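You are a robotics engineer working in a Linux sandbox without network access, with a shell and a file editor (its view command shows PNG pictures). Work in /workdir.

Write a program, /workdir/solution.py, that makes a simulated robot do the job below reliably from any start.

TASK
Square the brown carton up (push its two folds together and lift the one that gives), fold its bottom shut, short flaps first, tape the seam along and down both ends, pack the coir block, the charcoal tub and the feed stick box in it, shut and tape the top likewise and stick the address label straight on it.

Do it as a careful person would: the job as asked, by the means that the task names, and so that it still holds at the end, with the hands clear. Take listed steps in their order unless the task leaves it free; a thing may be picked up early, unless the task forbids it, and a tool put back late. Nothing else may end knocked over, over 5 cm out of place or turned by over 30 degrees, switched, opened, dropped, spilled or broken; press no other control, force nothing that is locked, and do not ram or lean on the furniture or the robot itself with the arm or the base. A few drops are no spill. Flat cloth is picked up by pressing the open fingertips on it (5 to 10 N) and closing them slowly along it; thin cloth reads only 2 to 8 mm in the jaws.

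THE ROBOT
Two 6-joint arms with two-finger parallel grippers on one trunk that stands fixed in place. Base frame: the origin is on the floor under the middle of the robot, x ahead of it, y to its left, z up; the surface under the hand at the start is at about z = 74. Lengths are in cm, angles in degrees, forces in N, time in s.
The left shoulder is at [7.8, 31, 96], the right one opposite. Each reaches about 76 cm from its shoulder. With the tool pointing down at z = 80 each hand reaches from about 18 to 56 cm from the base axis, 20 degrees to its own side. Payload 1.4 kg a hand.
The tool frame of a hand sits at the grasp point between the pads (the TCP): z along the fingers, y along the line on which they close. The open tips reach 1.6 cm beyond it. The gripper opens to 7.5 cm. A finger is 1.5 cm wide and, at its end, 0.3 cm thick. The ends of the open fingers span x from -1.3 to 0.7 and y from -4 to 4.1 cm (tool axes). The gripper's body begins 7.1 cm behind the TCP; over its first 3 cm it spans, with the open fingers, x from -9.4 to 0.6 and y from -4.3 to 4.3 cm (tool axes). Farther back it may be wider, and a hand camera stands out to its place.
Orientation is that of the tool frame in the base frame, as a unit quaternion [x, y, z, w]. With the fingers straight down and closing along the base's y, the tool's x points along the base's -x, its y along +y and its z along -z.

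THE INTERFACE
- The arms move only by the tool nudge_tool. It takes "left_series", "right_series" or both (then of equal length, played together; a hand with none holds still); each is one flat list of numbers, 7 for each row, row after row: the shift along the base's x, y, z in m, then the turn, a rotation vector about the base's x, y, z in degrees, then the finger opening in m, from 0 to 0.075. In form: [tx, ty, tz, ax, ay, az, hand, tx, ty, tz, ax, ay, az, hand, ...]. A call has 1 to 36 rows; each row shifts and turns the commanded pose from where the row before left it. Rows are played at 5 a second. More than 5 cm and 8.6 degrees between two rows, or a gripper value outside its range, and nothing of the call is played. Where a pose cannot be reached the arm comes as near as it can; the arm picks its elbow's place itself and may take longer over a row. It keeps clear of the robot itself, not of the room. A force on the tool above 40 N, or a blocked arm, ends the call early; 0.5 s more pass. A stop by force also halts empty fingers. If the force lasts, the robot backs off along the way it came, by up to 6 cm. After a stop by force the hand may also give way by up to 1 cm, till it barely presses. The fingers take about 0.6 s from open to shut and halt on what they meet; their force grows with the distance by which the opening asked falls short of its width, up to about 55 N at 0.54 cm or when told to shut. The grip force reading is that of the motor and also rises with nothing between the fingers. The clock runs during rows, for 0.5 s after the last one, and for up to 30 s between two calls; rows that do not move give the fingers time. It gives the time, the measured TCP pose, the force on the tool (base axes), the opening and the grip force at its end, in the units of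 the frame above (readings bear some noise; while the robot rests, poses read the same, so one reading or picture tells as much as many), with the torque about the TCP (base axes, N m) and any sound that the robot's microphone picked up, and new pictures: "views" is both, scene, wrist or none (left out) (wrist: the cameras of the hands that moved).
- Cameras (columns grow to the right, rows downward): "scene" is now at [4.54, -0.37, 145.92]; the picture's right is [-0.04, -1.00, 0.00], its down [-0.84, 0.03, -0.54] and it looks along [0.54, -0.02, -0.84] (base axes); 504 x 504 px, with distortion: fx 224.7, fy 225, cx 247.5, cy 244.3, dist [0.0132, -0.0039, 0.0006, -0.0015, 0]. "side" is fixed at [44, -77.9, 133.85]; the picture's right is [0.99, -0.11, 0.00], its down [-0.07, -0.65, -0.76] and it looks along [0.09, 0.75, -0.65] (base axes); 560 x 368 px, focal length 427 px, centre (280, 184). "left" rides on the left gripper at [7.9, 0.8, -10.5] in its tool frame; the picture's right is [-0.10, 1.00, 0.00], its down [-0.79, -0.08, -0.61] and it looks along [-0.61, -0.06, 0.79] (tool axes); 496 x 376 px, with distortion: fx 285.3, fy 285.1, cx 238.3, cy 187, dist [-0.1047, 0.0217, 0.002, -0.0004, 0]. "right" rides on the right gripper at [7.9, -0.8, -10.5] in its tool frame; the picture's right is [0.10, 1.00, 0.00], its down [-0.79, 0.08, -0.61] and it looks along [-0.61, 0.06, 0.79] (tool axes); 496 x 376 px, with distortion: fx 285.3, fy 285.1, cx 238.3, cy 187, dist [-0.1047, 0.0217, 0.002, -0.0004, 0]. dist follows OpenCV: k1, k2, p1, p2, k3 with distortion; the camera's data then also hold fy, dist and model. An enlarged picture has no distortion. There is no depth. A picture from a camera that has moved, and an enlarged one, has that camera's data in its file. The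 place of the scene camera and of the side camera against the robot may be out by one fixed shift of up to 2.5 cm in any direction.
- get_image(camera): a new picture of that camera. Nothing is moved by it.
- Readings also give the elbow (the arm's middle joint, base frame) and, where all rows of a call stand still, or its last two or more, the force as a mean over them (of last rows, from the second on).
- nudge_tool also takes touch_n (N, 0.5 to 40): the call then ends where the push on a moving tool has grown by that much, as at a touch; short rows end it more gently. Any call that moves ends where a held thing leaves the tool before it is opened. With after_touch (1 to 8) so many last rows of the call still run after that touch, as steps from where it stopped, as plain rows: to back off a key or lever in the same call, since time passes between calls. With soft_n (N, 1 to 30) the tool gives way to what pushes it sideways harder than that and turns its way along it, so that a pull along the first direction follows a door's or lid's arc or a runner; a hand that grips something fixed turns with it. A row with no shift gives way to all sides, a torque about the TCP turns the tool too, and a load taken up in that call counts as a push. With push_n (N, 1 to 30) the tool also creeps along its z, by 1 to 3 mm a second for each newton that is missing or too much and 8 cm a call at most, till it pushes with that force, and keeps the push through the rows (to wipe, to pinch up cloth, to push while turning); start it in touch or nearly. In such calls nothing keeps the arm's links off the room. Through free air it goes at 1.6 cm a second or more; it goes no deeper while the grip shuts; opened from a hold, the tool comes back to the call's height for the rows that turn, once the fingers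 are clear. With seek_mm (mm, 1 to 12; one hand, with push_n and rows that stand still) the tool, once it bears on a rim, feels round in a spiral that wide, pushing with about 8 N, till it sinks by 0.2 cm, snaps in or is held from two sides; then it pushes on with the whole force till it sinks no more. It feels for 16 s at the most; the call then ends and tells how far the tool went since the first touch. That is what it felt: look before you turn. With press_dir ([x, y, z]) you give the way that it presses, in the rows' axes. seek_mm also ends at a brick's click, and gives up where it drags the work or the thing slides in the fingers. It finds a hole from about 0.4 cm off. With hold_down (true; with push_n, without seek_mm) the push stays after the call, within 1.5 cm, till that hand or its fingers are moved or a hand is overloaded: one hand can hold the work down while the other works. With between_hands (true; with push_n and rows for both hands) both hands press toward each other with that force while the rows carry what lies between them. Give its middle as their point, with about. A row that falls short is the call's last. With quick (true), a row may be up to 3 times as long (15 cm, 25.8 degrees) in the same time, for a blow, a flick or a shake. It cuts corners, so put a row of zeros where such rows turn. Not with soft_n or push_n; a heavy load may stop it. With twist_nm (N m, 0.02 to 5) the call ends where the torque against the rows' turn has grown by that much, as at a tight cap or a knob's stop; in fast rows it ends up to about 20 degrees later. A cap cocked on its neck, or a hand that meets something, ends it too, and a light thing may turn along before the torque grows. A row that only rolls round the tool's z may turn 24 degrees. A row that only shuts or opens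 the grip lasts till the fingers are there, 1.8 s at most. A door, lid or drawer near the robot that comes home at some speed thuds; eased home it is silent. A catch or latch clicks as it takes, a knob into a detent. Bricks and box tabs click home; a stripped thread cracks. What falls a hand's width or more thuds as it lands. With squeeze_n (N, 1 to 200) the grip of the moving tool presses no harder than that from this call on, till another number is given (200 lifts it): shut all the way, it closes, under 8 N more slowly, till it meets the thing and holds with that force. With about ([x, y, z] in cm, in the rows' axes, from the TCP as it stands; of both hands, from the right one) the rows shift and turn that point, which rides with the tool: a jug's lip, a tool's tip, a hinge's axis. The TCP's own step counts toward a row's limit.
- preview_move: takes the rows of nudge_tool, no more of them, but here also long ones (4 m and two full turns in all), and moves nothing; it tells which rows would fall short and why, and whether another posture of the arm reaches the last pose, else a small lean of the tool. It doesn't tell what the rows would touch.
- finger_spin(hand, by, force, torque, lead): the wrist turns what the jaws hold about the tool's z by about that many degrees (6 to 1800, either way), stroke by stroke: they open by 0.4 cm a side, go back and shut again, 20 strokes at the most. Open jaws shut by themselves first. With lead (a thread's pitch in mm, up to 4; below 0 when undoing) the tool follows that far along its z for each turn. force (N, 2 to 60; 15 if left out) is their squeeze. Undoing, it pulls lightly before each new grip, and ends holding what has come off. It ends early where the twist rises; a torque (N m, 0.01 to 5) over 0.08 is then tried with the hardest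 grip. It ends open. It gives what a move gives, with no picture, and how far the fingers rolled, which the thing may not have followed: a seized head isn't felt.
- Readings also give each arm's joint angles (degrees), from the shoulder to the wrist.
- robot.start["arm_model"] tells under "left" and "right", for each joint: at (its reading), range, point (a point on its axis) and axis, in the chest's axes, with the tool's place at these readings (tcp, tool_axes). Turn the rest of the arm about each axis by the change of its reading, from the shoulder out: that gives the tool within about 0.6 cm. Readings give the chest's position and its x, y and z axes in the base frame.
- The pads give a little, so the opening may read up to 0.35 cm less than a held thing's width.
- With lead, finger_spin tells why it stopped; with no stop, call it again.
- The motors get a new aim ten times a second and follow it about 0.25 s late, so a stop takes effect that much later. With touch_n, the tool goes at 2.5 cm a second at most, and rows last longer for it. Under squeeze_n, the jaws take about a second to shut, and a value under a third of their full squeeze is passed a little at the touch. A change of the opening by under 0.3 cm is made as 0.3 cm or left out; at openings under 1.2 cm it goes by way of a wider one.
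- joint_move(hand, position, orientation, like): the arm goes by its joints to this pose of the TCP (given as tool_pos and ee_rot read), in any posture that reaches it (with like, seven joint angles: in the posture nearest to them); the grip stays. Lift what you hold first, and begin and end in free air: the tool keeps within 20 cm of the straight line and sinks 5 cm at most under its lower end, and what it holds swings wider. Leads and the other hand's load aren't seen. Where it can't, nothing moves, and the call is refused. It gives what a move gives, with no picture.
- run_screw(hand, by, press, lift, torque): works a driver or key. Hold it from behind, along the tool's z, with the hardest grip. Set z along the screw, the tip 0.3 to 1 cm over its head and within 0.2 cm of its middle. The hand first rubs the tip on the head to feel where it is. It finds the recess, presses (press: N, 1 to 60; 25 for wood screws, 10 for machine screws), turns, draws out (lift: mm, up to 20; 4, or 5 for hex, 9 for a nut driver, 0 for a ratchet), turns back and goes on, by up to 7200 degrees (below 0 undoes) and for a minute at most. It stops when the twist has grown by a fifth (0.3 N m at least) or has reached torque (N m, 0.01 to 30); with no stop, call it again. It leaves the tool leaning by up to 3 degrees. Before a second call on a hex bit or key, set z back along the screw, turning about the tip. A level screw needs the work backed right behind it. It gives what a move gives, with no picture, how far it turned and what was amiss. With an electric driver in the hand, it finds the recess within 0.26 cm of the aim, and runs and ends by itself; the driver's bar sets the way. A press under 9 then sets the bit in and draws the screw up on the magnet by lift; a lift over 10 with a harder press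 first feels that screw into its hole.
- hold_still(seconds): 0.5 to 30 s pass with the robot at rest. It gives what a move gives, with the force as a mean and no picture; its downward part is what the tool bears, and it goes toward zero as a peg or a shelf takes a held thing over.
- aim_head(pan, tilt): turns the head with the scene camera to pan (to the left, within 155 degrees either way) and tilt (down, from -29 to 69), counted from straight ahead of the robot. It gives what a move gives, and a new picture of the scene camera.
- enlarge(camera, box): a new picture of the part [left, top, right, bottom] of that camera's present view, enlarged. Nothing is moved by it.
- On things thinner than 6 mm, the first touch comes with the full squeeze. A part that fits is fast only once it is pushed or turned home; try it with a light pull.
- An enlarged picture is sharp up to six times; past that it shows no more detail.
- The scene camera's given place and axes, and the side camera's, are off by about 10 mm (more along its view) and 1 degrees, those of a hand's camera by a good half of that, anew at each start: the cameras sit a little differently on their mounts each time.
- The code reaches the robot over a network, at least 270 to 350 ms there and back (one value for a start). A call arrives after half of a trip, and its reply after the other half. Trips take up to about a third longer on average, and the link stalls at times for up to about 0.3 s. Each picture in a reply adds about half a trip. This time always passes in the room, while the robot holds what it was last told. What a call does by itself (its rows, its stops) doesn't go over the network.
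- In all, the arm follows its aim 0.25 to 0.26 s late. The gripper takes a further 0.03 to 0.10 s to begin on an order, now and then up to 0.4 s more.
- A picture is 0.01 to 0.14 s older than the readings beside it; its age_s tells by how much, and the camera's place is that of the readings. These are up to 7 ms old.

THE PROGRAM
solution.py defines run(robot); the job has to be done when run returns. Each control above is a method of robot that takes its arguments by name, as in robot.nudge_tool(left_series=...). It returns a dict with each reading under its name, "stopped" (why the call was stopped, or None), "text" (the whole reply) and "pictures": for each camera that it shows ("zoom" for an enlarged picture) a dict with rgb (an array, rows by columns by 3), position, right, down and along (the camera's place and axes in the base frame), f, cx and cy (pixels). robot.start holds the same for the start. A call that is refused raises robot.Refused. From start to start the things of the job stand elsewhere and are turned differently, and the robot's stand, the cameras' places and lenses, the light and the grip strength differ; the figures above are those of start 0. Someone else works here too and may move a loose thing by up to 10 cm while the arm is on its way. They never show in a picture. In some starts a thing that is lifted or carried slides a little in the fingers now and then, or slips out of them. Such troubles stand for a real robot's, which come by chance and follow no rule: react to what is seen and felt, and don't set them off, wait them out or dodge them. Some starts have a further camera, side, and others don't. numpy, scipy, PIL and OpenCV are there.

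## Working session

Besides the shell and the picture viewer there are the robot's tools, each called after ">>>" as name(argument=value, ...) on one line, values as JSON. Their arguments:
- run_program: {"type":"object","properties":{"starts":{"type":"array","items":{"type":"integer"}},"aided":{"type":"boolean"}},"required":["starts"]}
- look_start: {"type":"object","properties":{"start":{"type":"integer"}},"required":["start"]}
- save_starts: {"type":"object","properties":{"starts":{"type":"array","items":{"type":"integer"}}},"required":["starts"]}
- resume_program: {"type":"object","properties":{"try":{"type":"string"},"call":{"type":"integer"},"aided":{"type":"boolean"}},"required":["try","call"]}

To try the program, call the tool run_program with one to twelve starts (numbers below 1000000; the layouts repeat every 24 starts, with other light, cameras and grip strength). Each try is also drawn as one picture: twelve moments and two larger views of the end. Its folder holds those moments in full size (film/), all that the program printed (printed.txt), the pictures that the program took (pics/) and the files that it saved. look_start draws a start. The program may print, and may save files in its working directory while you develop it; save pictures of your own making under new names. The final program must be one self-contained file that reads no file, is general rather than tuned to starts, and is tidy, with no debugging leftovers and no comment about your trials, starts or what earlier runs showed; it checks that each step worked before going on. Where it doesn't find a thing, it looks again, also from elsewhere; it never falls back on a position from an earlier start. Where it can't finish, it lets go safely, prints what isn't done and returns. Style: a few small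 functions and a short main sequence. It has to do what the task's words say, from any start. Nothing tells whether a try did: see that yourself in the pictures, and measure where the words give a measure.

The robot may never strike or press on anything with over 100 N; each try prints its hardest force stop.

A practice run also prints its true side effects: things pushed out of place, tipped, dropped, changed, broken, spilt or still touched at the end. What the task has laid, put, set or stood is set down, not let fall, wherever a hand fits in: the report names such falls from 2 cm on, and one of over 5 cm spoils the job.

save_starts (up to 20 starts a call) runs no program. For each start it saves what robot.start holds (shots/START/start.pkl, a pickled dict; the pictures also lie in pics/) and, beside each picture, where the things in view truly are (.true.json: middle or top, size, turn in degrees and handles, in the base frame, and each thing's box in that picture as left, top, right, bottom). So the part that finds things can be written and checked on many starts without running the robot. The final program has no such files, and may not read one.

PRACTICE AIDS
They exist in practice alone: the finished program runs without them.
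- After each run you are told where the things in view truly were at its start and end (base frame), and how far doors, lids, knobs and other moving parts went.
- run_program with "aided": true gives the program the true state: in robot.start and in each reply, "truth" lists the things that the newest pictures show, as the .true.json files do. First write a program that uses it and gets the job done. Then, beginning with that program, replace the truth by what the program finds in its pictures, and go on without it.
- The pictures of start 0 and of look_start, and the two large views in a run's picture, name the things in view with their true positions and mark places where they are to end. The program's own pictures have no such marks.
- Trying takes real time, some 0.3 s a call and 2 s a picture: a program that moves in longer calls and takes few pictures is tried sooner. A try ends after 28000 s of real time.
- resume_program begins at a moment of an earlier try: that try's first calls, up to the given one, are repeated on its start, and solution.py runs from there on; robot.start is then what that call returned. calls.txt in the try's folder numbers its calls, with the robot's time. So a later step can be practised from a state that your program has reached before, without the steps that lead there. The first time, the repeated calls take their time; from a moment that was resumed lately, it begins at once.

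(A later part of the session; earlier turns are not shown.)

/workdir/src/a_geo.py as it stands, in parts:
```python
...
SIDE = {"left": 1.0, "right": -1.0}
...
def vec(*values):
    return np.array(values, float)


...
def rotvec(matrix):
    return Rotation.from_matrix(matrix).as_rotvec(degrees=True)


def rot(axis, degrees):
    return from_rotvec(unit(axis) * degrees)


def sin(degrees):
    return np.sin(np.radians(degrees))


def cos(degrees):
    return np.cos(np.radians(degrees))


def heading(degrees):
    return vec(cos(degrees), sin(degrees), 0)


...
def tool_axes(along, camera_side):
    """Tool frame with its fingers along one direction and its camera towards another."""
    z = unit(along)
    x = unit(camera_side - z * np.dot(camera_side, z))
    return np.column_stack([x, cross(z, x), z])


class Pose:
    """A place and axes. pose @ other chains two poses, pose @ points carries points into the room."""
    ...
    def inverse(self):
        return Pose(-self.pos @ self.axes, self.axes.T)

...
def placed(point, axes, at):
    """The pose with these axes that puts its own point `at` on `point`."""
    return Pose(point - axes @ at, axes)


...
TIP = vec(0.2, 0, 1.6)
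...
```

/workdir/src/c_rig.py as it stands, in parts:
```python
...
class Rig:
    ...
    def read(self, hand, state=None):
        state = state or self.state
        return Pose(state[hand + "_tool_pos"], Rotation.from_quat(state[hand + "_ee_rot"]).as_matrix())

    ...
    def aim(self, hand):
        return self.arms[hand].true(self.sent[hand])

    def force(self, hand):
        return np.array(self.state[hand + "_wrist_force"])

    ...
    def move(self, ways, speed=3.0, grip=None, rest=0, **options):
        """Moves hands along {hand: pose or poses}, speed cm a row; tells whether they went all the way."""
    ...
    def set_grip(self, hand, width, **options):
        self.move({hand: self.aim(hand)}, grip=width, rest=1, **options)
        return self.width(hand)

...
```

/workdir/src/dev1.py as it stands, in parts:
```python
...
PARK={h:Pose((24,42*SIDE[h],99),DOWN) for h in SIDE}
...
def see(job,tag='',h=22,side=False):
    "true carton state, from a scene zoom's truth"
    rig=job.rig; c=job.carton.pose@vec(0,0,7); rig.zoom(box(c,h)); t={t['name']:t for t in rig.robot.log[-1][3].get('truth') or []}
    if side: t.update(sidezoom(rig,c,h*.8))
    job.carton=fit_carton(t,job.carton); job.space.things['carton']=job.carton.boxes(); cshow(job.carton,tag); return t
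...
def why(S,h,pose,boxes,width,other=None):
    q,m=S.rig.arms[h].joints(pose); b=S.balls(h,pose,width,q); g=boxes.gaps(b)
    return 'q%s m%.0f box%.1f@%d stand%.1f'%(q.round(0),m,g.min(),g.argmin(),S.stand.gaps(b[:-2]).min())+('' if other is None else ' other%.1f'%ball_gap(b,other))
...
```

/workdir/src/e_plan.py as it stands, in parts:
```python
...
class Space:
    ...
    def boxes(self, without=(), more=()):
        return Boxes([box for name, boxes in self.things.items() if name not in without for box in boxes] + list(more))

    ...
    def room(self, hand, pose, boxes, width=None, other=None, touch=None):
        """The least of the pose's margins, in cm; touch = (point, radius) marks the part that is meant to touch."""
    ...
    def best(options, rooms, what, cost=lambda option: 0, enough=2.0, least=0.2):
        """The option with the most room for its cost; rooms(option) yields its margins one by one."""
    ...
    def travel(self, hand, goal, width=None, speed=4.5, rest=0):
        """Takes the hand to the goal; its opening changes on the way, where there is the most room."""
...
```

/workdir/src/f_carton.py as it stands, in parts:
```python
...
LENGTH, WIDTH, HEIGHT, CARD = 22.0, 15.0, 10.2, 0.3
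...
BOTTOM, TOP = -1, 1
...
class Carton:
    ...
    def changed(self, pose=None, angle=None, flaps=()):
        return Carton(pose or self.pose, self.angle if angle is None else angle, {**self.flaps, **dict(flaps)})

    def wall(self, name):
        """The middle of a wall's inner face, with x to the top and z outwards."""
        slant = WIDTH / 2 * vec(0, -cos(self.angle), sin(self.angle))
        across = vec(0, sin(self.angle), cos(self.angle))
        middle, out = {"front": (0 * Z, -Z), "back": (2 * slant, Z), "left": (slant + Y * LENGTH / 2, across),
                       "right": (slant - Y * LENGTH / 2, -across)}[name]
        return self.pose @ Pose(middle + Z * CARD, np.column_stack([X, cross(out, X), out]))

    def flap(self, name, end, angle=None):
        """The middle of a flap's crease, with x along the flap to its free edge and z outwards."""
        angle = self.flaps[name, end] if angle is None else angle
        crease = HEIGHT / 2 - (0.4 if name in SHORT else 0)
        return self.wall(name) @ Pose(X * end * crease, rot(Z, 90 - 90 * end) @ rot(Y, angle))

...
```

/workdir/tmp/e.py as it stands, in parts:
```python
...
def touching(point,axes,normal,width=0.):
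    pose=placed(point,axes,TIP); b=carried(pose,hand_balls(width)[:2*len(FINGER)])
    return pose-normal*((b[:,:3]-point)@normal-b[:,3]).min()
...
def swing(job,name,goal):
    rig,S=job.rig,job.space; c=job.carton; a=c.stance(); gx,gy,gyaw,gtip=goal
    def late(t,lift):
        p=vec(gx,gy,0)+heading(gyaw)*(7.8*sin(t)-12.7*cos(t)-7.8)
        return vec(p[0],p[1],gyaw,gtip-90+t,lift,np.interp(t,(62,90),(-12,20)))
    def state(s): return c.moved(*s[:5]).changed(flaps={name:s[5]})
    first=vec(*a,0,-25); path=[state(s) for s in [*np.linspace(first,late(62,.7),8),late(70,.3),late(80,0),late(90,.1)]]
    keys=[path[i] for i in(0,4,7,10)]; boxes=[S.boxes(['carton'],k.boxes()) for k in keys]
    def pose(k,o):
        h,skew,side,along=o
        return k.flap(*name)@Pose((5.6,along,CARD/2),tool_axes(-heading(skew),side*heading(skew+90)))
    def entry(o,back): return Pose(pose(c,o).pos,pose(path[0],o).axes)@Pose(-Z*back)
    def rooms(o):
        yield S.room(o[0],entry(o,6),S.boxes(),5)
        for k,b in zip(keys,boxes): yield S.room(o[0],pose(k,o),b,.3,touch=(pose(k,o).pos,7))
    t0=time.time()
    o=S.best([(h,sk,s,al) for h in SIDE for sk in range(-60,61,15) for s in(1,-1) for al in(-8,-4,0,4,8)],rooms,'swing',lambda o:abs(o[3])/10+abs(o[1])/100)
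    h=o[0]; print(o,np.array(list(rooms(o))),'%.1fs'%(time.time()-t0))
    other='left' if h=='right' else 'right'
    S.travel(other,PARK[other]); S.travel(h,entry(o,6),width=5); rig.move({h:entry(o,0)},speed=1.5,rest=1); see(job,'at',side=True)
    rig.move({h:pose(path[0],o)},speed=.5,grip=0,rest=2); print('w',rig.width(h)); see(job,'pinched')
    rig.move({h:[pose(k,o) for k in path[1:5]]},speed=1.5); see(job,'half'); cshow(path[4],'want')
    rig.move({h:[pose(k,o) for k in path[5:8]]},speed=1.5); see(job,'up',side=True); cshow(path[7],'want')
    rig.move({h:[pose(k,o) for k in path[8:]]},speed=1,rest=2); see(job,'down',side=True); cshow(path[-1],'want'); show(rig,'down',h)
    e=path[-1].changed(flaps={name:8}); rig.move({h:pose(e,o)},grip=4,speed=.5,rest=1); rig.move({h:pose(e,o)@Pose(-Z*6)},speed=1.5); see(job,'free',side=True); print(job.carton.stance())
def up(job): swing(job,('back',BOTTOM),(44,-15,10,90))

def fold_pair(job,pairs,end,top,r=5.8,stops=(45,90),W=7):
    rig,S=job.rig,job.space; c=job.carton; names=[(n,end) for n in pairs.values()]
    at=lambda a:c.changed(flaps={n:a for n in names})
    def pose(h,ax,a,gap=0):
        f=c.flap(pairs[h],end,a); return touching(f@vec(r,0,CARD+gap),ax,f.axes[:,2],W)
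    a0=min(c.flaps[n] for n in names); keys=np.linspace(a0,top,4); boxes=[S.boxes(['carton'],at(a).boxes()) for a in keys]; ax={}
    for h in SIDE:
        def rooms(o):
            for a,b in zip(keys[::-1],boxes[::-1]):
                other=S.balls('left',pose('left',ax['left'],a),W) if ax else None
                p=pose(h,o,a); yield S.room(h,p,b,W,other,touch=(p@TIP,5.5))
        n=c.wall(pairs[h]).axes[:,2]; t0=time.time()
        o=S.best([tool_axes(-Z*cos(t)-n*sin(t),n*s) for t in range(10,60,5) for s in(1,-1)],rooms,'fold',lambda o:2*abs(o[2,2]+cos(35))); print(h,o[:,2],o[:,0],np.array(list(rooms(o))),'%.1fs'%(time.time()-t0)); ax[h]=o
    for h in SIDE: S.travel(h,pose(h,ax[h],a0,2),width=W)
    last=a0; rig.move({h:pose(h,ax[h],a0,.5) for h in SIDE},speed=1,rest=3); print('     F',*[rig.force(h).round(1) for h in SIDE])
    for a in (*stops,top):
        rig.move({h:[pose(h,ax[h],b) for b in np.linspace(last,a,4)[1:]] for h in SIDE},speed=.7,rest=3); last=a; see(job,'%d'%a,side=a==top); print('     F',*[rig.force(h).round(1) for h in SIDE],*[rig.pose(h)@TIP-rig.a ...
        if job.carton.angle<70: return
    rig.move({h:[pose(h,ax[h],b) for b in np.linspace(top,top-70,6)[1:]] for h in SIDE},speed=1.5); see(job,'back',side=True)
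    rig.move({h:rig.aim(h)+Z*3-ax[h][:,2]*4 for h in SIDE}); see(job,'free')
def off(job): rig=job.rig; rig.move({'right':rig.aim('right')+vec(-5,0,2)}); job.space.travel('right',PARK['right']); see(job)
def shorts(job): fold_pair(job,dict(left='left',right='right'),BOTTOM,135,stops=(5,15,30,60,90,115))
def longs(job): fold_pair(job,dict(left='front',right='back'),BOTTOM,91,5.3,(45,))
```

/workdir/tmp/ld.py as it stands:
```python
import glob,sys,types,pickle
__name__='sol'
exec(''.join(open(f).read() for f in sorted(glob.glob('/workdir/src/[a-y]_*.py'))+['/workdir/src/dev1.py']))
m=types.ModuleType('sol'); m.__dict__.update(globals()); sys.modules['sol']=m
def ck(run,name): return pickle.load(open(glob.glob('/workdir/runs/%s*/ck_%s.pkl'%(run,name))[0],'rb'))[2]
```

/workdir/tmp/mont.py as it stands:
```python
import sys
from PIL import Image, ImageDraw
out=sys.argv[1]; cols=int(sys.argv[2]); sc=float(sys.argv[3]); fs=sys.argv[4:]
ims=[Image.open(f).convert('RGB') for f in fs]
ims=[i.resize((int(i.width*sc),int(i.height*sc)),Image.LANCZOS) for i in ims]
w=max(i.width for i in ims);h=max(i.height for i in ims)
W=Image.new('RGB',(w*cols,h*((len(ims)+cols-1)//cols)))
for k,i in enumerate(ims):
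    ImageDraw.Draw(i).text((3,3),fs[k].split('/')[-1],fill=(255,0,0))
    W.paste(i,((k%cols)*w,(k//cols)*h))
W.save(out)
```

```bash
cd /workdir && cat > tmp/t.py <<'EOF'
exec(open('/workdir/tmp/ld.py').read())
exec(open('/workdir/tmp/e.py').read())
job=ck('036','up'); rig=job.rig; S=job.space; c=job.carton
n=c.wall('right').axes[:,2]
for t in(20,30,40,50):
  for s in(1,-1):
    ax=tool_axes(-Z*cos(t)-n*sin(t),n*s)
    for a in(0,135):
        f=c.flap('right',BOTTOM,a); p=touching(f@vec(5.8,0,CARD),ax,f.axes[:,2],7)
        print(t,s,a,why(S,'right',p,S.boxes(['carton'],c.changed(flaps={('right',BOTTOM):a}).boxes([('right',BOTTOM)])),7))
EOF
python3 tmp/t.py
```

```text
20 1 0 q[  -7.   28.   67.   88.  -18. -103.] m-1 box5.7@29 stand21.8
20 1 135 q[ 11.  26.  91.  60. -19. -85.] m28 box0.2@33 stand21.8
20 -1 0 q[-10.  29.  73.  83. -18.  73.] m5 box3.0@4 stand21.7
20 -1 135 q[  4.  26.  90.  64. -19.  88.] m24 box0.6@13 stand22.1
30 1 0 q[  -9.   30.   66.   91.  -28. -107.] m-4 box5.3@23 stand21.6
30 1 135 q[  6.  26.  92.  60. -29. -90.] m28 box0.3@33 stand22.0
30 -1 0 q[-13.  32.  73.  85. -27.  68.] m3 box3.2@2 stand21.3
30 -1 135 q[  2.  27.  91.  64. -29.  85.] m24 box0.5@13 stand22.0
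40 1 0 q[ -10.   32.   65.   94.  -37. -111.] m-7 box4.3@23 stand21.4
40 1 135 q[  2.  28.  93.  61. -39. -95.] m23 box0.4@33 stand21.9
40 -1 0 q[-16.  36.  72.  87. -35.  62.] m0 box3.2@2 stand20.7
40 -1 135 q[ -0.  28.  92.  63. -38.  83.] m24 box0.5@13 stand21.8
50 1 0 q[ -12.   34.   66.   98.  -46. -116.] m-10 box3.4@23 stand21.0
50 1 135 q[  -2.   30.   91.   65.  -48. -102.] m16 box0.5@33 stand21.5
50 -1 0 q[-18.  41.  71.  92. -43.  55.] m-4 box3.2@0 stand19.9
50 -1 135 q[ -1.  31.  93.  63. -48.  79.] m25 box0.3@16 stand21.5
```

```bash
cd /workdir && python3 - <<'EOF'
s=open('tmp/e.py').read()
s=s.replace("""        f=c.flap(pairs[h],end,a); return touching(f@vec(r,0,CARD+gap),ax,f.axes[:,2],W)""","""        t,side,skew=ax; f=c.flap(pairs[h],end,a); n=c.wall(pairs[h]).axes[:,2]; skew=skew*max(0,1-a/80)
        return touching(f@vec(r+.5-W/2*abs(sin(skew)),0,CARD+gap),rot(f.axes[:,2],skew)@tool_axes(-Z*cos(t)-n*sin(t),n*side),f.axes[:,2],W)""")
s=s.replace("""o=S.best([tool_axes(-Z*cos(t)-n*sin(t),n*s) for t in range(10,60,5) for s in(1,-1)],rooms,'fold',lambda o:2*abs(o[2,2]+cos(35))); print(h,o[:,2],o[:,0],""","""o=S.best([(t,s,k) for t in range(10,60,5) for s in(1,-1) for k in(0,10,-10,20,-20)],rooms,'fold',lambda o:abs(o[0]-35)/50+abs(o[2])/50); print(h,o,""")
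s=s.replace("rig.aim(h)+Z*3-ax[h][:,2]*4","rig.aim(h)@Pose(-Z*3)")
s=s.replace("r=5.8,","r=5.5,")
open('tmp/e.py','w').write(s)
EOF
./m off,shorts 036 up +away +v | cut -c1-150 | grep -v "^   .* \(carton\|F\)"
```

```text
-- off done, call 93, t 237
left (35, 1, 0) [0.9  1.18 2.11 5.26] 0.1s
right (30, -1, 0) [0.5  0.92 1.84 0.52] 0.1s
-- shorts done, call 116, t 260

resume 036_start0 call 90
```

>>> resume_program(try="036_start0", call=90, aided=true)

```text
start 0: the program ran to its end; ended at 265 s after 13 calls; force stops 0; side effects: swap carton left bottom is still touched; swap carton right bottom is still touched; picture: runs/039_start0/film.png
truly, at the start (base frame, cm): coir block middle [48.6, 3.6, 75.8], turned 7.0 degrees; brown carton inside top [40.8, -13.5, 81.8], turned -93.0 degrees; charcoal tub middle [68.4, -2.0, 76.8], turned -6.0 degrees; feed stick box middle [50.8, 15.9, 75.5], turned -97.0 degrees; address label middle [62.9, 12.0, 81.5], turned -83.0 degrees; brown carton back bottom flap middle [35.5, -28.2, 75.1], turned to 0.0 degrees (shut 90.0, open 0.0); brown carton front bottom flap middle [36.3, -13.2, 74.2], turned to 0.0 degrees (shut 90.0, open 0.0); brown carton right bottom flap middle [35.7, -31.7, 74.4], turned to -0.0 degrees (shut 90.0, open 0.0); brown carton left bottom flap middle [36.9, -9.7, 74.8], turned to 0.0 degrees (shut 90.0, open 0.0); brown carton back wall middle [44.4, -28.7, 75.1], turned to 178.0 degrees (shut 90.0, open 0.0); brown carton right wall middle [44.1, -32.2, 74.4], turned to 2.0 degrees (shut 90.0, open 0.0); brown carton left wall middle [45.4, -10.2, 74.8], turned to 2.0 degrees (shut 90.0, open 0.0); brown carton back top flap middle [53.2, -29.2, 75.1], turned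 to 0.0 degrees (shut 90.0, open 0.0); brown carton front top flap middle [54.1, -14.2, 74.2], turned to 0.0 degrees (shut 90.0, open 0.0); brown carton left top flap middle [53.9, -10.7, 74.8], turned to 0.0 degrees (shut 90.0, open 0.0); green tape gun middle [46.9, -49.0, 76.9], turned 5.0 degrees
truly, at the end (base frame, cm): brown carton middle [32.0, -16.0, 86.6], turned -43.0 degrees; coir block middle [48.8, 4.1, 75.8], turned 3.0 degrees; brown carton inside top [37.2, -10.3, 91.1], turned -43.0 degrees; charcoal tub middle [68.4, -2.0, 76.8], turned -6.0 degrees; feed stick box middle [50.8, 15.9, 75.5], turned -97.0 degrees; address label middle [62.9, 12.0, 81.5], turned -83.0 degrees; brown carton right bottom flap middle [47.7, -22.8, 95.1], turned to -1.0 degrees (shut 90.0, open 0.0); brown carton left bottom flap middle [31.5, -7.7, 95.1], turned to 3.5 degrees (shut 90.0, open 0.0); brown carton back bottom flap middle [47.0, -14.5, 95.5], turned to 4.7 degrees (shut 90.0, open 0.0); brown carton right wall middle [47.8, -22.7, 86.6], turned to 48.0 degrees (shut 90.0, open 0.0); brown carton front bottom flap middle [32.0, -16.0, 95.5], turned to -0.4 degrees (shut 90.0, open 0.0); brown carton left wall middle [31.5, -7.5, 86.6], turned to 48.0 degrees (shut 90.0, open 0.0); brown carton back wall middle [47.2, -14.3, 86.6], turned to 132.0 degrees (shut 90.0, open 0.0); brown carton right top flap middle [47.7, -22.8, 78.2], turned to -0.0 degrees (shut 90.0, open 0.0); brown carton left top flap middle [31.5, -7.5, 78.2], turned to 0.0 degrees (shut 90.0, open 0.0); brown carton back top flap middle [47.2, -14.2, 77.8], turned to -0.1 degrees (shut 90.0, open 0.0)
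truly, parts that move: brown carton back bottom flap turns from 90 (shut) to 0 (open) degrees: 0 at the start, 0 to 5.1 on the way, 4.7 at the end; brown carton front bottom flap turns from 90 (shut) to 0 (open) degrees: 0 at the start, -0.4 to 0.1 on the way, -0.4 at the end; brown carton right bottom flap turns from 90 (shut) to 0 (open) degrees: -0 at the start, -1 to 1.1 on the way, -1 at the end; brown carton left bottom flap turns from 90 (shut) to 0 (open) degrees: 0 at the start, 0 to 3.5 on the way, 3.5 at the end; brown carton back wall turns from 90 (shut) to 0 (open) degrees: 178 at the start, 95.4 to 178 on the way, 132 at the end; brown carton right wall turns from 90 (shut) to 0 (open) degrees: 2 at the start, 2 to 84.6 on the way, 48 at the end; brown carton left wall turns from 90 (shut) to 0 (open) degrees: 2 at the start, 2 to 84.6 on the way, 48 at the end; brown carton back top flap turns from 90 (shut) to 0 (open) degrees: 0 at the start, -0.1 to 0 on the way, -0.1 at the end
    carton [ 34.57 -15.52  86.64] u [-0. -0. -1.] v [-0.17  0.99 -0.  ] ang 84.6 bb=5 ft=2 err 0.06
-- off done, call 93, t 240
left (35, 1, 0) [0.87 1.16 2.14 5.26] 0.1s
right (30, -1, 0) [0.51 0.94 1.86 0.5 ] 0.1s
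     F [-1.7  2.2 -0.4] [ 2.6 -1.7  0.5]
   5 carton [ 34.61 -15.36  86.62] u [ 0.  0. -1.] v [-0.17  0.98  0.  ] ang 84.5 bb=5 ft=2 err 0.07
     F [-3.5  2.8 -0.6] [ 0.7 -0.7 -0.2] [-0.25 -0.02 -0.02] [-0.06 -0.12 -0.02]
   15 carton [ 32.8  -15.25  86.62] u [ 0.  0. -1.] v [-0.38  0.93  0.  ] ang 72.5 bb=5 lb=3 rb=1 ft=2 err 0.06
     F [-2.4  3.3 -0.9] [ 1.2 -2.1 -0.4] [-0.2   0.44 -0.21] [ 0.04 -0.31 -0.01]
   30 carton [ 31.93 -16.05  86.62] u [ 0.  0. -1.] v [-0.74  0.68 -0.  ] ang 48.1 bb=5 lb=4 rb=-1 ft=2 err 0.09
     F [-2.5  3.1  0.1] [ 2.  -1.3  0.8] [-0.27  0.3  -0.11] [ 0.07 -0.31 -0.08]
-- shorts done, call 102, t 261
```

```bash
cd /workdir
python3 - <<'EOF'
s=open('tmp/e.py').read()
s=s.replace("np.interp(t,(62,90),(-12,20))","np.interp(t,(62,90),(-12,-14))")
s=s.replace("""    def rooms(o):
        yield S.room(o[0],entry(o,6),S.boxes(),5)
""","""    e=path[-1].changed(flaps={name:-4})
    def rooms(o):
        yield S.room(o[0],entry(o,6),S.boxes(),5)
        yield S.room(o[0],pose(e,o)@Pose(-Z*7),boxes[-1],4)
""")
s=s.replace("e=path[-1].changed(flaps={name:8}); rig.move({h:pose(e,o)},grip=4,speed=.5,rest=1); rig.move({h:pose(e,o)@Pose(-Z*6)}","rig.move({h:pose(e,o)},speed=.5,rest=1); rig.set_grip(h,4); rig.move({h:pose(e,o)@Pose(-Z*7)}")
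s=s.replace("(44,-15,10,90)","(39,-13,10,90)").replace("for sk in range(-60,61,15)","for sk in range(-70,71,10)")
s=s.replace("def off(job): rig=job.rig; rig.move({'right':rig.aim('right')+vec(-5,0,2)}); job.space.travel('right',PARK['right']); see(job)\n","")
open('tmp/e.py','w').write(s)
EOF
./m up 033 square +away +v | cut -c1-150 | grep -v "^   .* \(carton\|F\)"
```

```text
('left', -50, -1, -8) [1.81 2.02 2.82 2.82 2.82 2.58] 0.1s
w 0.0
down l t213 pos [46.55 -4.1  97.3 ] lag [ 0. -0. -0.] [ 0. -0.  0.] F [ 0.  -1.  -1.2] w 0.0 
[ 45.18 -19.72  -4.88   0.01]
-- up done, call 90, t 215

resume 033_start0 call 70
```

```bash
cd /workdir && ./m up,shorts 033 square +away +nodry
```

```text
resume 033_start0 call 70
```

>>> resume_program(try="033_start0", call=70, aided=true)

```text
start 0: the program ran to its end; ended at 254 s after 31 calls; force stops 0; side effects: swap carton left bottom is still touched; swap carton right bottom is still touched; swap carton back bottom is still touched; swap carton front bottom is still touched; picture: runs/040_start0/film.png
truly, at the start (base frame, cm): coir block middle [48.6, 3.6, 75.8], turned 7.0 degrees; brown carton inside top [40.8, -13.5, 81.8], turned -93.0 degrees; charcoal tub middle [68.4, -2.0, 76.8], turned -6.0 degrees; feed stick box middle [50.8, 15.9, 75.5], turned -97.0 degrees; address label middle [62.9, 12.0, 81.5], turned -83.0 degrees; brown carton back bottom flap middle [35.5, -28.2, 75.1], turned to 0.0 degrees (shut 90.0, open 0.0); brown carton front bottom flap middle [36.3, -13.2, 74.2], turned to 0.0 degrees (shut 90.0, open 0.0); brown carton right bottom flap middle [35.7, -31.7, 74.4], turned to -0.0 degrees (shut 90.0, open 0.0); brown carton left bottom flap middle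 [36.9, -9.7, 74.8], turned to 0.0 degrees (shut 90.0, open 0.0); brown carton back wall middle [44.4, -28.7, 75.1], turned to 178.0 degrees (shut 90.0, open 0.0); brown carton right wall middle [44.1, -32.2, 74.4], turned to 2.0 degrees (shut 90.0, open 0.0); brown carton left wall middle [45.4, -10.2, 74.8], turned to 2.0 degrees (shut 90.0, open 0.0); brown carton back top flap middle [53.2, -29.2, 75.1], turned to 0.0 degrees (shut 90.0, open 0.0); brown carton front top flap middle [54.1, -14.2, 74.2], turned to 0.0 degrees (shut 90.0, open 0.0); brown carton left top flap middle [53.9, -10.7, 74.8], turned to 0.0 degrees (shut 90.0, open 0.0); green tape gun middle [46.9, -49.0, 76.9], turned 5.0 degrees
truly, at the end (base frame, cm): brown carton middle [30.2, -12.9, 86.6], turned -55.0 degrees; coir block middle [48.8, 4.1, 75.8], turned 3.0 degrees; brown carton inside top [36.5, -8.5, 91.1], turned -55.0 degrees; charcoal tub middle [68.4, -2.0, 76.8], turned -6.0 degrees; feed stick box middle [50.8, 15.9, 75.5], turned -97.0 degrees; address label middle [62.9, 12.0, 81.5], turned -83.0 degrees; brown carton right bottom flap middle [44.2, -21.4, 95.1], turned to 8.9 degrees (shut 90.0, open 0.0); brown carton left bottom flap middle [31.5, -4.2, 95.1], turned to 8.2 degrees (shut 90.0, open 0.0); brown carton right wall middle [44.3, -22.0, 86.6], turned to 54.6 degrees (shut 90.0, open 0.0); brown carton back bottom flap middle [46.0, -12.4, 95.5], turned to -8.0 degrees (shut 90.0, open 0.0); brown carton front bottom flap middle [30.1, -13.1, 95.5], turned to -2.7 degrees (shut 90.0, open 0.0); brown carton left wall middle [31.5, -3.7, 86.6], turned to 54.6 degrees (shut 90.0, open 0.0); brown carton back wall middle [45.5, -12.7, 86.6], turned to 125.4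 degrees (shut 90.0, open 0.0); brown carton right top flap middle [44.3, -22.0, 78.2], turned to -0.0 degrees (shut 90.0, open 0.0); brown carton left top flap middle [31.5, -3.7, 78.2], turned to 0.0 degrees (shut 90.0, open 0.0); brown carton back top flap middle [45.5, -12.7, 77.8], turned to 0.2 degrees (shut 90.0, open 0.0)
truly, parts that move: brown carton back bottom flap turns from 90 (shut) to 0 (open) degrees: 0 at the start, -18.3 to 0 on the way, -8 at the end; brown carton front bottom flap turns from 90 (shut) to 0 (open) degrees: 0 at the start, -2.7 to 0 on the way, -2.7 at the end; brown carton right bottom flap turns from 90 (shut) to 0 (open) degrees: -0 at the start, -0 to 8.9 on the way, 8.9 at the end; brown carton left bottom flap turns from 90 (shut) to 0 (open) degrees: 0 at the start, 0 to 8.2 on the way, 8.2 at the end; brown carton back wall turns from 90 (shut) to 0 (open) degrees: 178 at the start, 94.2 to 178 on the way, 125.4 at the end; brown carton right wall turns from 90 (shut) to 0 (open) degrees: 2 at the start, 2 to 85.8 on the way, 54.6 at the end; brown carton left wall turns from 90 (shut) to 0 (open) degrees: 2 at the start, 2 to 85.8 on the way, 54.6 at the end; brown carton back top flap turns from 90 (shut) to 0 (open) degrees: 0 at the start, 0 to 0.8 on the way, 0.2 at the end
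('left', -50, -1, -8) [1.81 2.02 2.82 2.82 2.82 2.58] 0.1s
   at carton [ 45.23 -19.16  74.07] u [ 1.   -0.09  0.  ] v [0.09 1.   0.  ] ang 85.8  err 0.08
w 0.27
   pinched carton [ 44.73 -18.99  74.55] u [ 0.99 -0.08 -0.07] v [ 0.08  1.   -0.  ] ang 84.5 bb=-18 ft=3 err 0.09
   half carton [ 31.85 -15.79  82.38] u [ 0.73  0.06 -0.68] v [-0.07  1.    0.01] ang 84.3 bb=-10 ft=3 err 0.09
   want carton [ 33.24 -16.3   81.76] u [ 0.81  0.05 -0.58] v [-0.06  1.    0.  ] ang 85.8 bb=-18 err 0.00
   up carton [ 24.25 -13.61  85.94] u [ 0.39  0.1  -0.92] v [-0.17  0.98  0.03] ang 84.3 bb=-8 ft=1 err 0.08
   want carton [ 25.37 -14.85  85.91] u [ 0.46  0.08 -0.88] v [-0.17  0.98  0.  ] ang 85.8 bb=-12 err 0.00
   down carton [ 30.88 -13.01  88.18] u [-0.1  -0.01 -1.  ] v [-0.17  0.99  0.  ] ang 83.8 bb=-8 ft=1 err 0.06
   want carton [ 31.24 -13.81  86.8 ] u [ 0.  0. -1.] v [-0.17  0.98  0.  ] ang 85.8 bb=-14 err 0.00
down l t223 pos [46.55 -4.29 97.49] lag [ 0.   -0.19  0.2 ] [-1.1 -0.4 -0.3] F [-3.5  2.9  0. ] w 0.26 
   free carton [ 30.04 -12.99  86.65] u [-0. -0. -1.] v [-0.16  0.99 -0.  ] ang 83.7 bb=-5 bt=1 ft=1 err 0.09
[ 37.83 -12.57   9.12  90.08]
-- up done, call 90, t 229
left (35, 1, 0) [0.77 1.1  2.48 5.26] 0.1s
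right (30, -1, 0) [1.52 1.48 2.38 2.  ] 0.1s
     F [-0.6  0.6 -0.9] [ 2.8 -1.7  0.6]
   5 carton [ 29.98 -12.87  86.69] u [ 0.   -0.01 -1.  ] v [-0.16  0.99 -0.01] ang 83.7 bb=-5 bt=1 ft=1 err 0.07
     F [-2.4  1.2 -1.1] [ 2.1 -1.2  0.9] [-0.3  -0.1  -0.09] [-0.11 -0.11 -0.14]
   15 carton [ 29.83 -12.58  86.63] u [ 0.  0. -1.] v [-0.22  0.98  0.  ] ang 80.2 bb=-5 lb=8 rb=6 bt=1 ft=1 err 0.08
     F [-2.4  2.9 -1.4] [ 1.8 -3.7  0.5] [-0.1   0.32 -0.15] [-0.03 -0.23 -0.13]
   30 carton [ 30.14 -13.02  86.62] u [ 0.  0. -1.] v [-0.58  0.82 -0.  ] ang 54.7 bb=-8 fb=-3 lb=8 rb=9 ft=1 err 0.08
     F [-3.2  6.6  2. ] [ 3.  -5.4  3.7] [-0.66  0.64 -0.16] [ 0.57 -0.45 -0.16]
-- shorts done, call 100, t 251
```

```bash
cd /workdir
cat >> tmp/e.py <<'EOF'
def pinchfold(job,h,name,top=135,stops=(70,90,110)):
    rig,S=job.rig,job.space; c=job.carton; at=lambda a:c.changed(flaps={name:a}); r=5.3; W=7.
    def held(o,a):
        lam,side,along,skew=o
        return c.flap(*name,a)@Pose((r,along,CARD/2),tool_axes(-heading(skew),side*heading(skew+90)))
    def pushing(o,a):
        f=c.flap(*name,a); lam=o[0]; ax=held(o,lam-max(0,a-80)*.5).axes; s=np.sign(ax[:,1]@c.flap(*name,lam).axes[:,2])
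        p=f.inverse()@(held(o,a)@TIP); return placed(f@vec(p[0]+np.interp(a,(lam,90),(0,1.5)),p[1],CARD),ax,TIP+vec(0,s*W/2,0))
    B={}
    def boxes(a):
        if a not in B: B[a]=S.boxes(['carton'],at(a).boxes([name]))
        return B[a]
    def rooms(o):
        for a in(top,90,o[0]): yield S.room(h,pushing(o,a),boxes(a),W)
        for a in(o[0],0): yield S.room(h,held(o,a),boxes(a),.3)
        yield S.room(h,held(o,0)@Pose(-Z*5.5),S.boxes(),3)
    o=S.best([(l,s,al,sk) for l in(55,50,45,40) for s in(1,-1) for al in np.arange(-5,5.1,1.) for sk in range(-40,41,10)],rooms,'pinchfold',lambda o:(55-o[0])/25)
    print(o,np.array(list(rooms(o))))
    other='left' if h=='right' else 'right'; S.travel(other,PARK[other]); S.travel(h,held(o,0)@Pose(-Z*5.5),width=3); rig.move({h:held(o,0)},speed=1.5); rig.set_grip(h,0); last=0
    def rep(a): see(job,'%d'%a); print('     F',rig.force(h).round(1),'T',np.array(rig.state[h+'_torque']),rig.pose(h)@TIP-rig.aim(h)@TIP,rotvec(rig.pose(h).axes@rig.aim(h).axes.T))
    for a in(0,10,25,o[0]):
        rig.move({h:[held(o,b) for b in np.linspace(last,a,4)[1:]]},speed=.7,rest=3); last=a; rep(a)
    rig.move({h:pushing(o,last)},grip=W,speed=1.2,rest=3); rep(last)
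    for a in(*stops,top):
        rig.move({h:[pushing(o,b) for b in np.linspace(last,a,4)[1:]]},speed=.7,rest=3); last=a; rep(a)
        if job.carton.angle<70: return
    rig.move({h:[pushing(o,b) for b in np.linspace(top,60,6)[1:]]},speed=1.5); rep(60)
    rig.move({h:rig.aim(h)@Pose(-Z*6)}); see(job,'free',side=True); rig.robot.hold_still(seconds=10); see(job,'later')
def sr(job): pinchfold(job,'left',('right',BOTTOM))
def sl(job): pinchfold(job,'right',('left',BOTTOM))
EOF
./m sr,sl 040 up +away +v | cut -c1-150 | grep -v "^   .* \(carton\|F\)"
```

```text
  no pinchfold (55, -1, np.float64(5.0), 40) [-1.58 -1.25 -1.31 -1.19 -4.15 -5.15]
  no pinchfold (50, -1, np.float64(5.0), 40) [-1.68 -1.21 -1.07 -1.15 -4.15 -5.15]
  no pinchfold (45, -1, np.float64(5.0), 40) [-1.72 -1.21 -0.98 -1.1  -4.15 -5.15]
Traceback (most recent call last):
  File "solution.py", line 1027, in run
    step(job); job.rig.robot=None
    ~~~~^^^^^
  File "solution.py", line 998, in sr
    def sr(job): pinchfold(job,'left',('right',BOTTOM))
                 ~~~~~~~~~^^^^^^^^^^^^^^^^^^^^^^^^^^^^^
  File "solution.py", line 986, in pinchfold
    o=S.best([(l,s,al,sk) for l in(55,50,45,40) for s in(1,-1) for al in np.arange(-5,5.1,1.) for sk in range(-40,41,10)],rooms,'pinchfold',lambda o:(
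  File "solution.py", line 873, in _best2
    try: return _best(options,rooms,what,*a,**k)
                ~~~~~^^^^^^^^^^^^^^^^^^^^^^^^^^^
  File "solution.py", line 652, in best
sol.Failed: found no way to pinchfold


resume 040_start0 call 90
```

```bash
cd /workdir && sed -i "s/def sr(job): pinchfold(job,'left',/def sr(job): pinchfold(job,'right',/" tmp/e.py && ./m sr 040 up +away +v | cut -c1-150 | grep  "^(\|no \|DRY\|done"; ./m sl 040 up +away +v | cut -c1-150 | grep  "^(\|no \|DRY\|done"
```

```text
  no pinchfold (45, 1, np.float64(1.0), 30) [-0.32 -0.3  -0.11  0.65  3.64  1.63]
  no pinchfold (40, 1, np.float64(1.0), 30) [-0.41 -0.25  0.04  1.22  3.64  1.63]
  no pinchfold (40, 1, np.float64(4.0), 10) [-0.08 -0.61  0.81  1.45  2.35  2.08]
    raise Failed("found no way to " + what)
sol.Failed: found no way to pinchfold
  no pinchfold (40, -1, np.float64(0.0), -20) [-0.18 -0.44  0.39  1.93  3.63  1.87]
  no pinchfold (45, -1, np.float64(0.0), -20) [-0.09 -0.5  -0.15  1.22  3.63  1.87]
  no pinchfold (40, -1, np.float64(3.0), -40) [-0.57 -0.44 -0.5  -0.53  1.35  1.36]
    raise Failed("found no way to " + what)
sol.Failed: found no way to pinchfold
```

```bash
cd /workdir && sed -i "s|'pinchfold',lambda o:(55-o\[0\])/25)|'pinchfold',lambda o:(55-o[0])/50,least=-1)|" tmp/e.py && ./m sl 040 up +away +v | cut -c1-150 | grep  "^(\|no \|DRY\|done\|resume"
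```

```text
(45, -1, np.float64(0.0), -20) [-0.09 -0.5  -0.15  1.22  3.63  1.87]
-- sl done, call 119, t 255
resume 040_start0 call 90
```

>>> resume_program(try="040_start0", call=90, aided=true)

```text
start 0: the program ran to its end; ended at 290 s after 30 calls; force stops 0; side effects: none; picture: runs/041_start0/film.png
truly, at the start (base frame, cm): coir block middle [48.6, 3.6, 75.8], turned 7.0 degrees; brown carton inside top [40.8, -13.5, 81.8], turned -93.0 degrees; charcoal tub middle [68.4, -2.0, 76.8], turned -6.0 degrees; feed stick box middle [50.8, 15.9, 75.5], turned -97.0 degrees; address label middle [62.9, 12.0, 81.5], turned -83.0 degrees; brown carton back bottom flap middle [35.5, -28.2, 75.1], turned to 0.0 degrees (shut 90.0, open 0.0); brown carton front bottom flap middle [36.3, -13.2, 74.2], turned to 0.0 degrees (shut 90.0, open 0.0); brown carton right bottom flap middle [35.7, -31.7, 74.4], turned to -0.0 degrees (shut 90.0, open 0.0); brown carton left bottom flap middle [36.9, -9.7, 74.8], turned to 0.0 degrees (shut 90.0, open 0.0); brown carton back wall middle [44.4, -28.7, 75.1], turned to 178.0 degrees (shut 90.0, open 0.0); brown carton right wall middle [44.1, -32.2, 74.4], turned to 2.0 degrees (shut 90.0, open 0.0); brown carton left wall middle [45.4, -10.2, 74.8], turned to 2.0 degrees (shut 90.0, open 0.0); brown carton back top flap middle [53.2, -29.2, 75.1], turned to 0.0 degrees (shut 90.0, open 0.0); brown carton front top flap middle [54.1, -14.2, 74.2], turned to 0.0 degrees (shut 90.0, open 0.0); brown carton left top flap middle [53.9, -10.7, 74.8], turned to 0.0 degrees (shut 90.0, open 0.0); green tape gun middle [46.9, -49.0, 76.9], turned 5.0 degrees
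truly, at the end (base frame, cm): brown carton middle [31.0, -19.4, 86.6], turned -83.0 degrees; coir block middle [48.8, 4.1, 75.8], turned 3.0 degrees; brown carton inside top [38.6, -18.5, 91.1], turned -83.0 degrees; charcoal tub middle [68.4, -2.0, 76.8], turned -6.0 degrees; feed stick box middle [50.8, 15.9, 75.5], turned -97.0 degrees; address label middle [62.9, 12.0, 81.5], turned -83.0 degrees; brown carton left bottom flap middle [37.3, -10.0, 94.8], turned to 23.5 degrees (shut 90.0, open 0.0); brown carton front bottom flap middle [30.9, -19.4, 95.5], turned to -1.5 degrees (shut 90.0, open 0.0); brown carton left wall middle [37.4, -8.5, 86.6], turned to 81.5 degrees (shut 90.0, open 0.0); brown carton back bottom flap middle [46.7, -19.7, 95.5], turned to -4.8 degrees (shut 90.0, open 0.0); brown carton back wall middle [46.4, -19.8, 86.6], turned to 98.5 degrees (shut 90.0, open 0.0); brown carton right bottom flap middle [40.0, -30.7, 95.1], turned to -0.0 degrees (shut 90.0, open 0.0); brown carton left top flap middle [37.4, -8.5, 78.2], turned to -0.0 degrees (shut 90.0, open 0.0); brown carton front top flap middle [31.0, -19.4, 77.8], turned to 0.0 degrees (shut 90.0, open 0.0); brown carton right wall middle [40.0, -30.7, 86.6], turned to 81.5 degrees (shut 90.0, open 0.0); brown carton back top flap middle [46.3, -19.8, 77.8], turned to 1.4 degrees (shut 90.0, open 0.0)
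truly, parts that move: brown carton back bottom flap turns from 90 (shut) to 0 (open) degrees: 0 at the start, -18.3 to 0 on the way, -4.8 at the end; brown carton front bottom flap turns from 90 (shut) to 0 (open) degrees: 0 at the start, -2.5 to 0 on the way, -1.5 at the end; brown carton right bottom flap turns from 90 (shut) to 0 (open) degrees: -0 at the start, -0 to -0 on the way, -0 at the end; brown carton left bottom flap turns from 90 (shut) to 0 (open) degrees: 0 at the start, 0 to 44.5 on the way, 23.5 at the end; brown carton back wall turns from 90 (shut) to 0 (open) degrees: 178 at the start, 94.2 to 178 on the way, 98.5 at the end; brown carton right wall turns from 90 (shut) to 0 (open) degrees: 2 at the start, 2 to 85.8 on the way, 81.5 at the end; brown carton left wall turns from 90 (shut) to 0 (open) degrees: 2 at the start, 2 to 85.8 on the way, 81.5 at the end; brown carton back top flap turns from 90 (shut) to 0 (open) degrees: 0 at the start, 0 to 3.1 on the way, 1.4 at the end
(45, -1, np.float64(0.0), -20) [-0.09 -0.5  -0.15  1.22  3.63  1.87]
   0 carton [ 30.07 -13.27  86.62] u [ 0.  0. -1.] v [-0.16  0.99  0.  ] ang 83.7 bb=-5 bt=1 ft=1 err 0.08
     F [1.  0.9 1.4] T [-0.01  0.06  0.  ] [-0.2  -0.12  0.09] [-0.03 -0.01  0.01]
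   10 carton [ 30.13 -13.25  86.66] u [ 0.  0. -1.] v [-0.16  0.99  0.  ] ang 83.6 bb=-5 lb=10 bt=1 ft=1 err 0.08
     F [0.6 2.  1. ] T [-0.14  0.08 -0.02] [-0.12 -0.12  0.05] [ 0.01 -0.18 -0.04]
   25 carton [ 30.26 -13.31  86.65] u [ 0.  0. -1.] v [-0.15  0.99  0.  ] ang 83.7 bb=-5 lb=24 bt=2 ft=1 err 0.08
     F [1.4 2.3 2.2] T [-0.23 -0.07 -0.04] [ 0.04 -0.17  0.04] [-0.47 -0.28 -0.02]
   45 carton [ 30.35 -13.25  86.67] u [ 0.  0. -1.] v [-0.14  0.99  0.  ] ang 84.4 bb=-5 fb=-2 lb=44 bt=1 ft=1 err 0.08
     F [2.7 1.6 0.9] T [-0.21  0.04  0.04] [ 0.13 -0.11  0.02] [-0.41 -0.64 -0.11]
   45 carton [ 30.39 -13.8   86.63] u [ 0.  0. -1.] v [-0.14  0.99 -0.  ] ang 83.5 bb=-5 fb=-2 lb=34 bt=1 ft=1 err 0.08
     F [-0.2  1.3  3. ] T [-0.04  0.03 -0.01] [0.11 0.37 0.66] [ 1.3  -0.38  0.48]
   70 carton [ 30.43 -14.61  86.63] u [ 0. -0. -1.] v [-0.14  0.99 -0.  ] ang 83.6 bb=-5 fb=-2 lb=42 bt=1 ft=1 err 0.08
     F [-0.4  1.7  3.6] T [-0.07  0.04 -0.04] [0.11 0.61 0.92] [ 2.36 -0.71  0.5 ]
   90 carton [ 30.61 -14.88  86.63] u [-0.  0. -1.] v [-0.15  0.99  0.  ] ang 84.1 bb=-5 fb=-2 lb=44 bt=2 err 0.09
     F [-1.9  0.8 10.2] T [-0.04  0.08 -0.1 ] [0.25 1.43 1.88] [ 5.97 -0.27  0.82]
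   110 carton [ 30.62 -14.9   86.63] u [-0.  0. -1.] v [-0.14  0.99  0.  ] ang 84.5 bb=-5 fb=-2 lb=44 bt=2 err 0.11
     F [-1.8  0.5  9.8] T [0.45 0.13 0.09] [0.44 2.19 2.25] [ 7.89 -1.21  1.65]
   135 carton [ 30.89 -14.91  86.66] u [ 0. -0. -1.] v [-0.16  0.99 -0.  ] ang 83.6 bb=-5 lb=28 bt=3 ft=-1 err 0.09
     F [-1.5 -1.6 17.2] T [0.33 0.58 0.22] [0.58 2.85 2.07] [ 8.86 -1.21  0.92]
   60 carton [ 30.9  -19.41  86.62] u [ 0. -0. -1.] v [-0.12  0.99 -0.  ] ang 81.5 bb=-5 fb=-2 lb=24 bt=1 err 0.08
     F [ 0.  -0.3 -0.4] T [0.06 0.02 0.03] [-0.15  0.2   0.02] [ 0.34  0.89 -0.08]
   free carton [ 30.9  -19.41  86.62] u [ 0. -0. -1.] v [-0.12  0.99 -0.  ] ang 81.5 bb=-5 fb=-2 lb=24 bt=1 err 0.08
   later carton [ 30.9  -19.41  86.62] u [ 0. -0. -1.] v [-0.12  0.99 -0.  ] ang 81.5 bb=-5 fb=-2 lb=24 bt=1 err 0.08
-- sl done, call 119, t 275
```

```bash
cd /workdir && python3 tmp/mont.py tmp/a.png 3 0.9 $(ls runs/041_start0/pics/*zoom.png | sed -n '4p;5p;7p')
```

```text
(no output)
```

View /workdir/tmp/a.png

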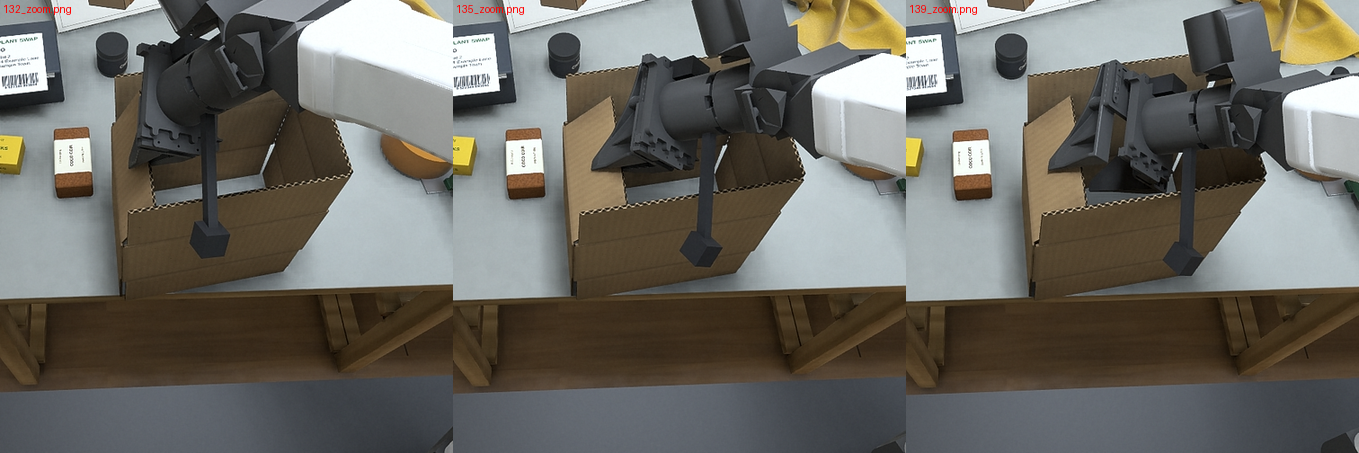

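```bash
cd /workdir
python3 - <<'EOF'
s=open('tmp/e.py').read()
s=s[:s.index('def pinchfold(job')]+'''
def pinchfold(job,name,tops=(65,60,55,50,45)):
    rig,S=job.rig,job.space; c=job.carton; at=lambda a:c.changed(flaps={name:a}); r=6.; a0=c.flaps[name]
    def held(o,a):
        h,lam,side,along,skew=o
        return c.flap(*name,a)@Pose((r,along,CARD/2),tool_axes(-heading(skew),side*heading(skew+90)))
    B={}
    def boxes(a):
        if a not in B: B[a]=S.boxes(['carton'],at(a).boxes())
        return B[a]
    out=lambda o:held(o,o[1]*.55)@Pose(-Z*4.5)
    def rooms(o):
        for a in(o[1],a0): yield S.room(o[0],held(o,a),boxes(a),.3,touch=(held(o,a).pos,4))
        yield S.room(o[0],held(o,a0)@Pose(-Z*4.5),boxes(a0),3)+.5
        yield S.room(o[0],out(o),boxes(o[1]*.55),3)+.5
    t0=time.time()
    o=S.best([(h,l,s,al,sk) for h in SIDE for l in tops for s in(1,-1) for al in range(-4,5,2) for sk in range(-40,41,10)],rooms,'pinchfold',lambda o:abs(tops[0]-o[1])/25+abs(o[4])/200,enough=1.5)
    print(o,np.array(list(rooms(o))),'%.1fs'%(time.time()-t0)); h=o[0]
    other='left' if h=='right' else 'right'; S.travel(other,PARK[other]); S.travel(h,held(o,a0)@Pose(-Z*4.5),width=3); rig.move({h:held(o,a0)},speed=1.5); rig.set_grip(h,0)
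    rig.move({h:[held(o,b) for b in np.linspace(a0,o[1],8)[1:]]},speed=1.2,rest=2); see(job,'top')
    rig.move({h:[held(o,b) for b in np.linspace(o[1],o[1]*.55,4)[1:]]},speed=1.2); rig.set_grip(h,3); rig.move({h:out(o)},speed=1.5); see(job,'free')
def pre(job): pinchfold(job,('left',BOTTOM)); pinchfold(job,('right',BOTTOM))
def shorts(job): fold_pair(job,dict(left='left',right='right'),BOTTOM,120,stops=(45,60,80,100))
'''
s=s.replace("np.linspace(top,top-70,6)","np.linspace(top,top-45,6)")
open('tmp/e.py','w').write(s)
EOF
./m pre 040 up +away +v | cut -c1-150 | grep  "^(\|no \|DRY\|done\|resume\|rror"; ./m pre,shorts 040 up +away +nodry
```

```text
('right', 45, -1, 0, -20) [1.68 2.59 2.21 2.21] 0.3s
('right', 45, 1, 2, 20) [1.53 2.59 2.21 2.21] 0.3s
-- pre done, call 110, t 254
resume 040_start0 call 90
resume 040_start0 call 90
```

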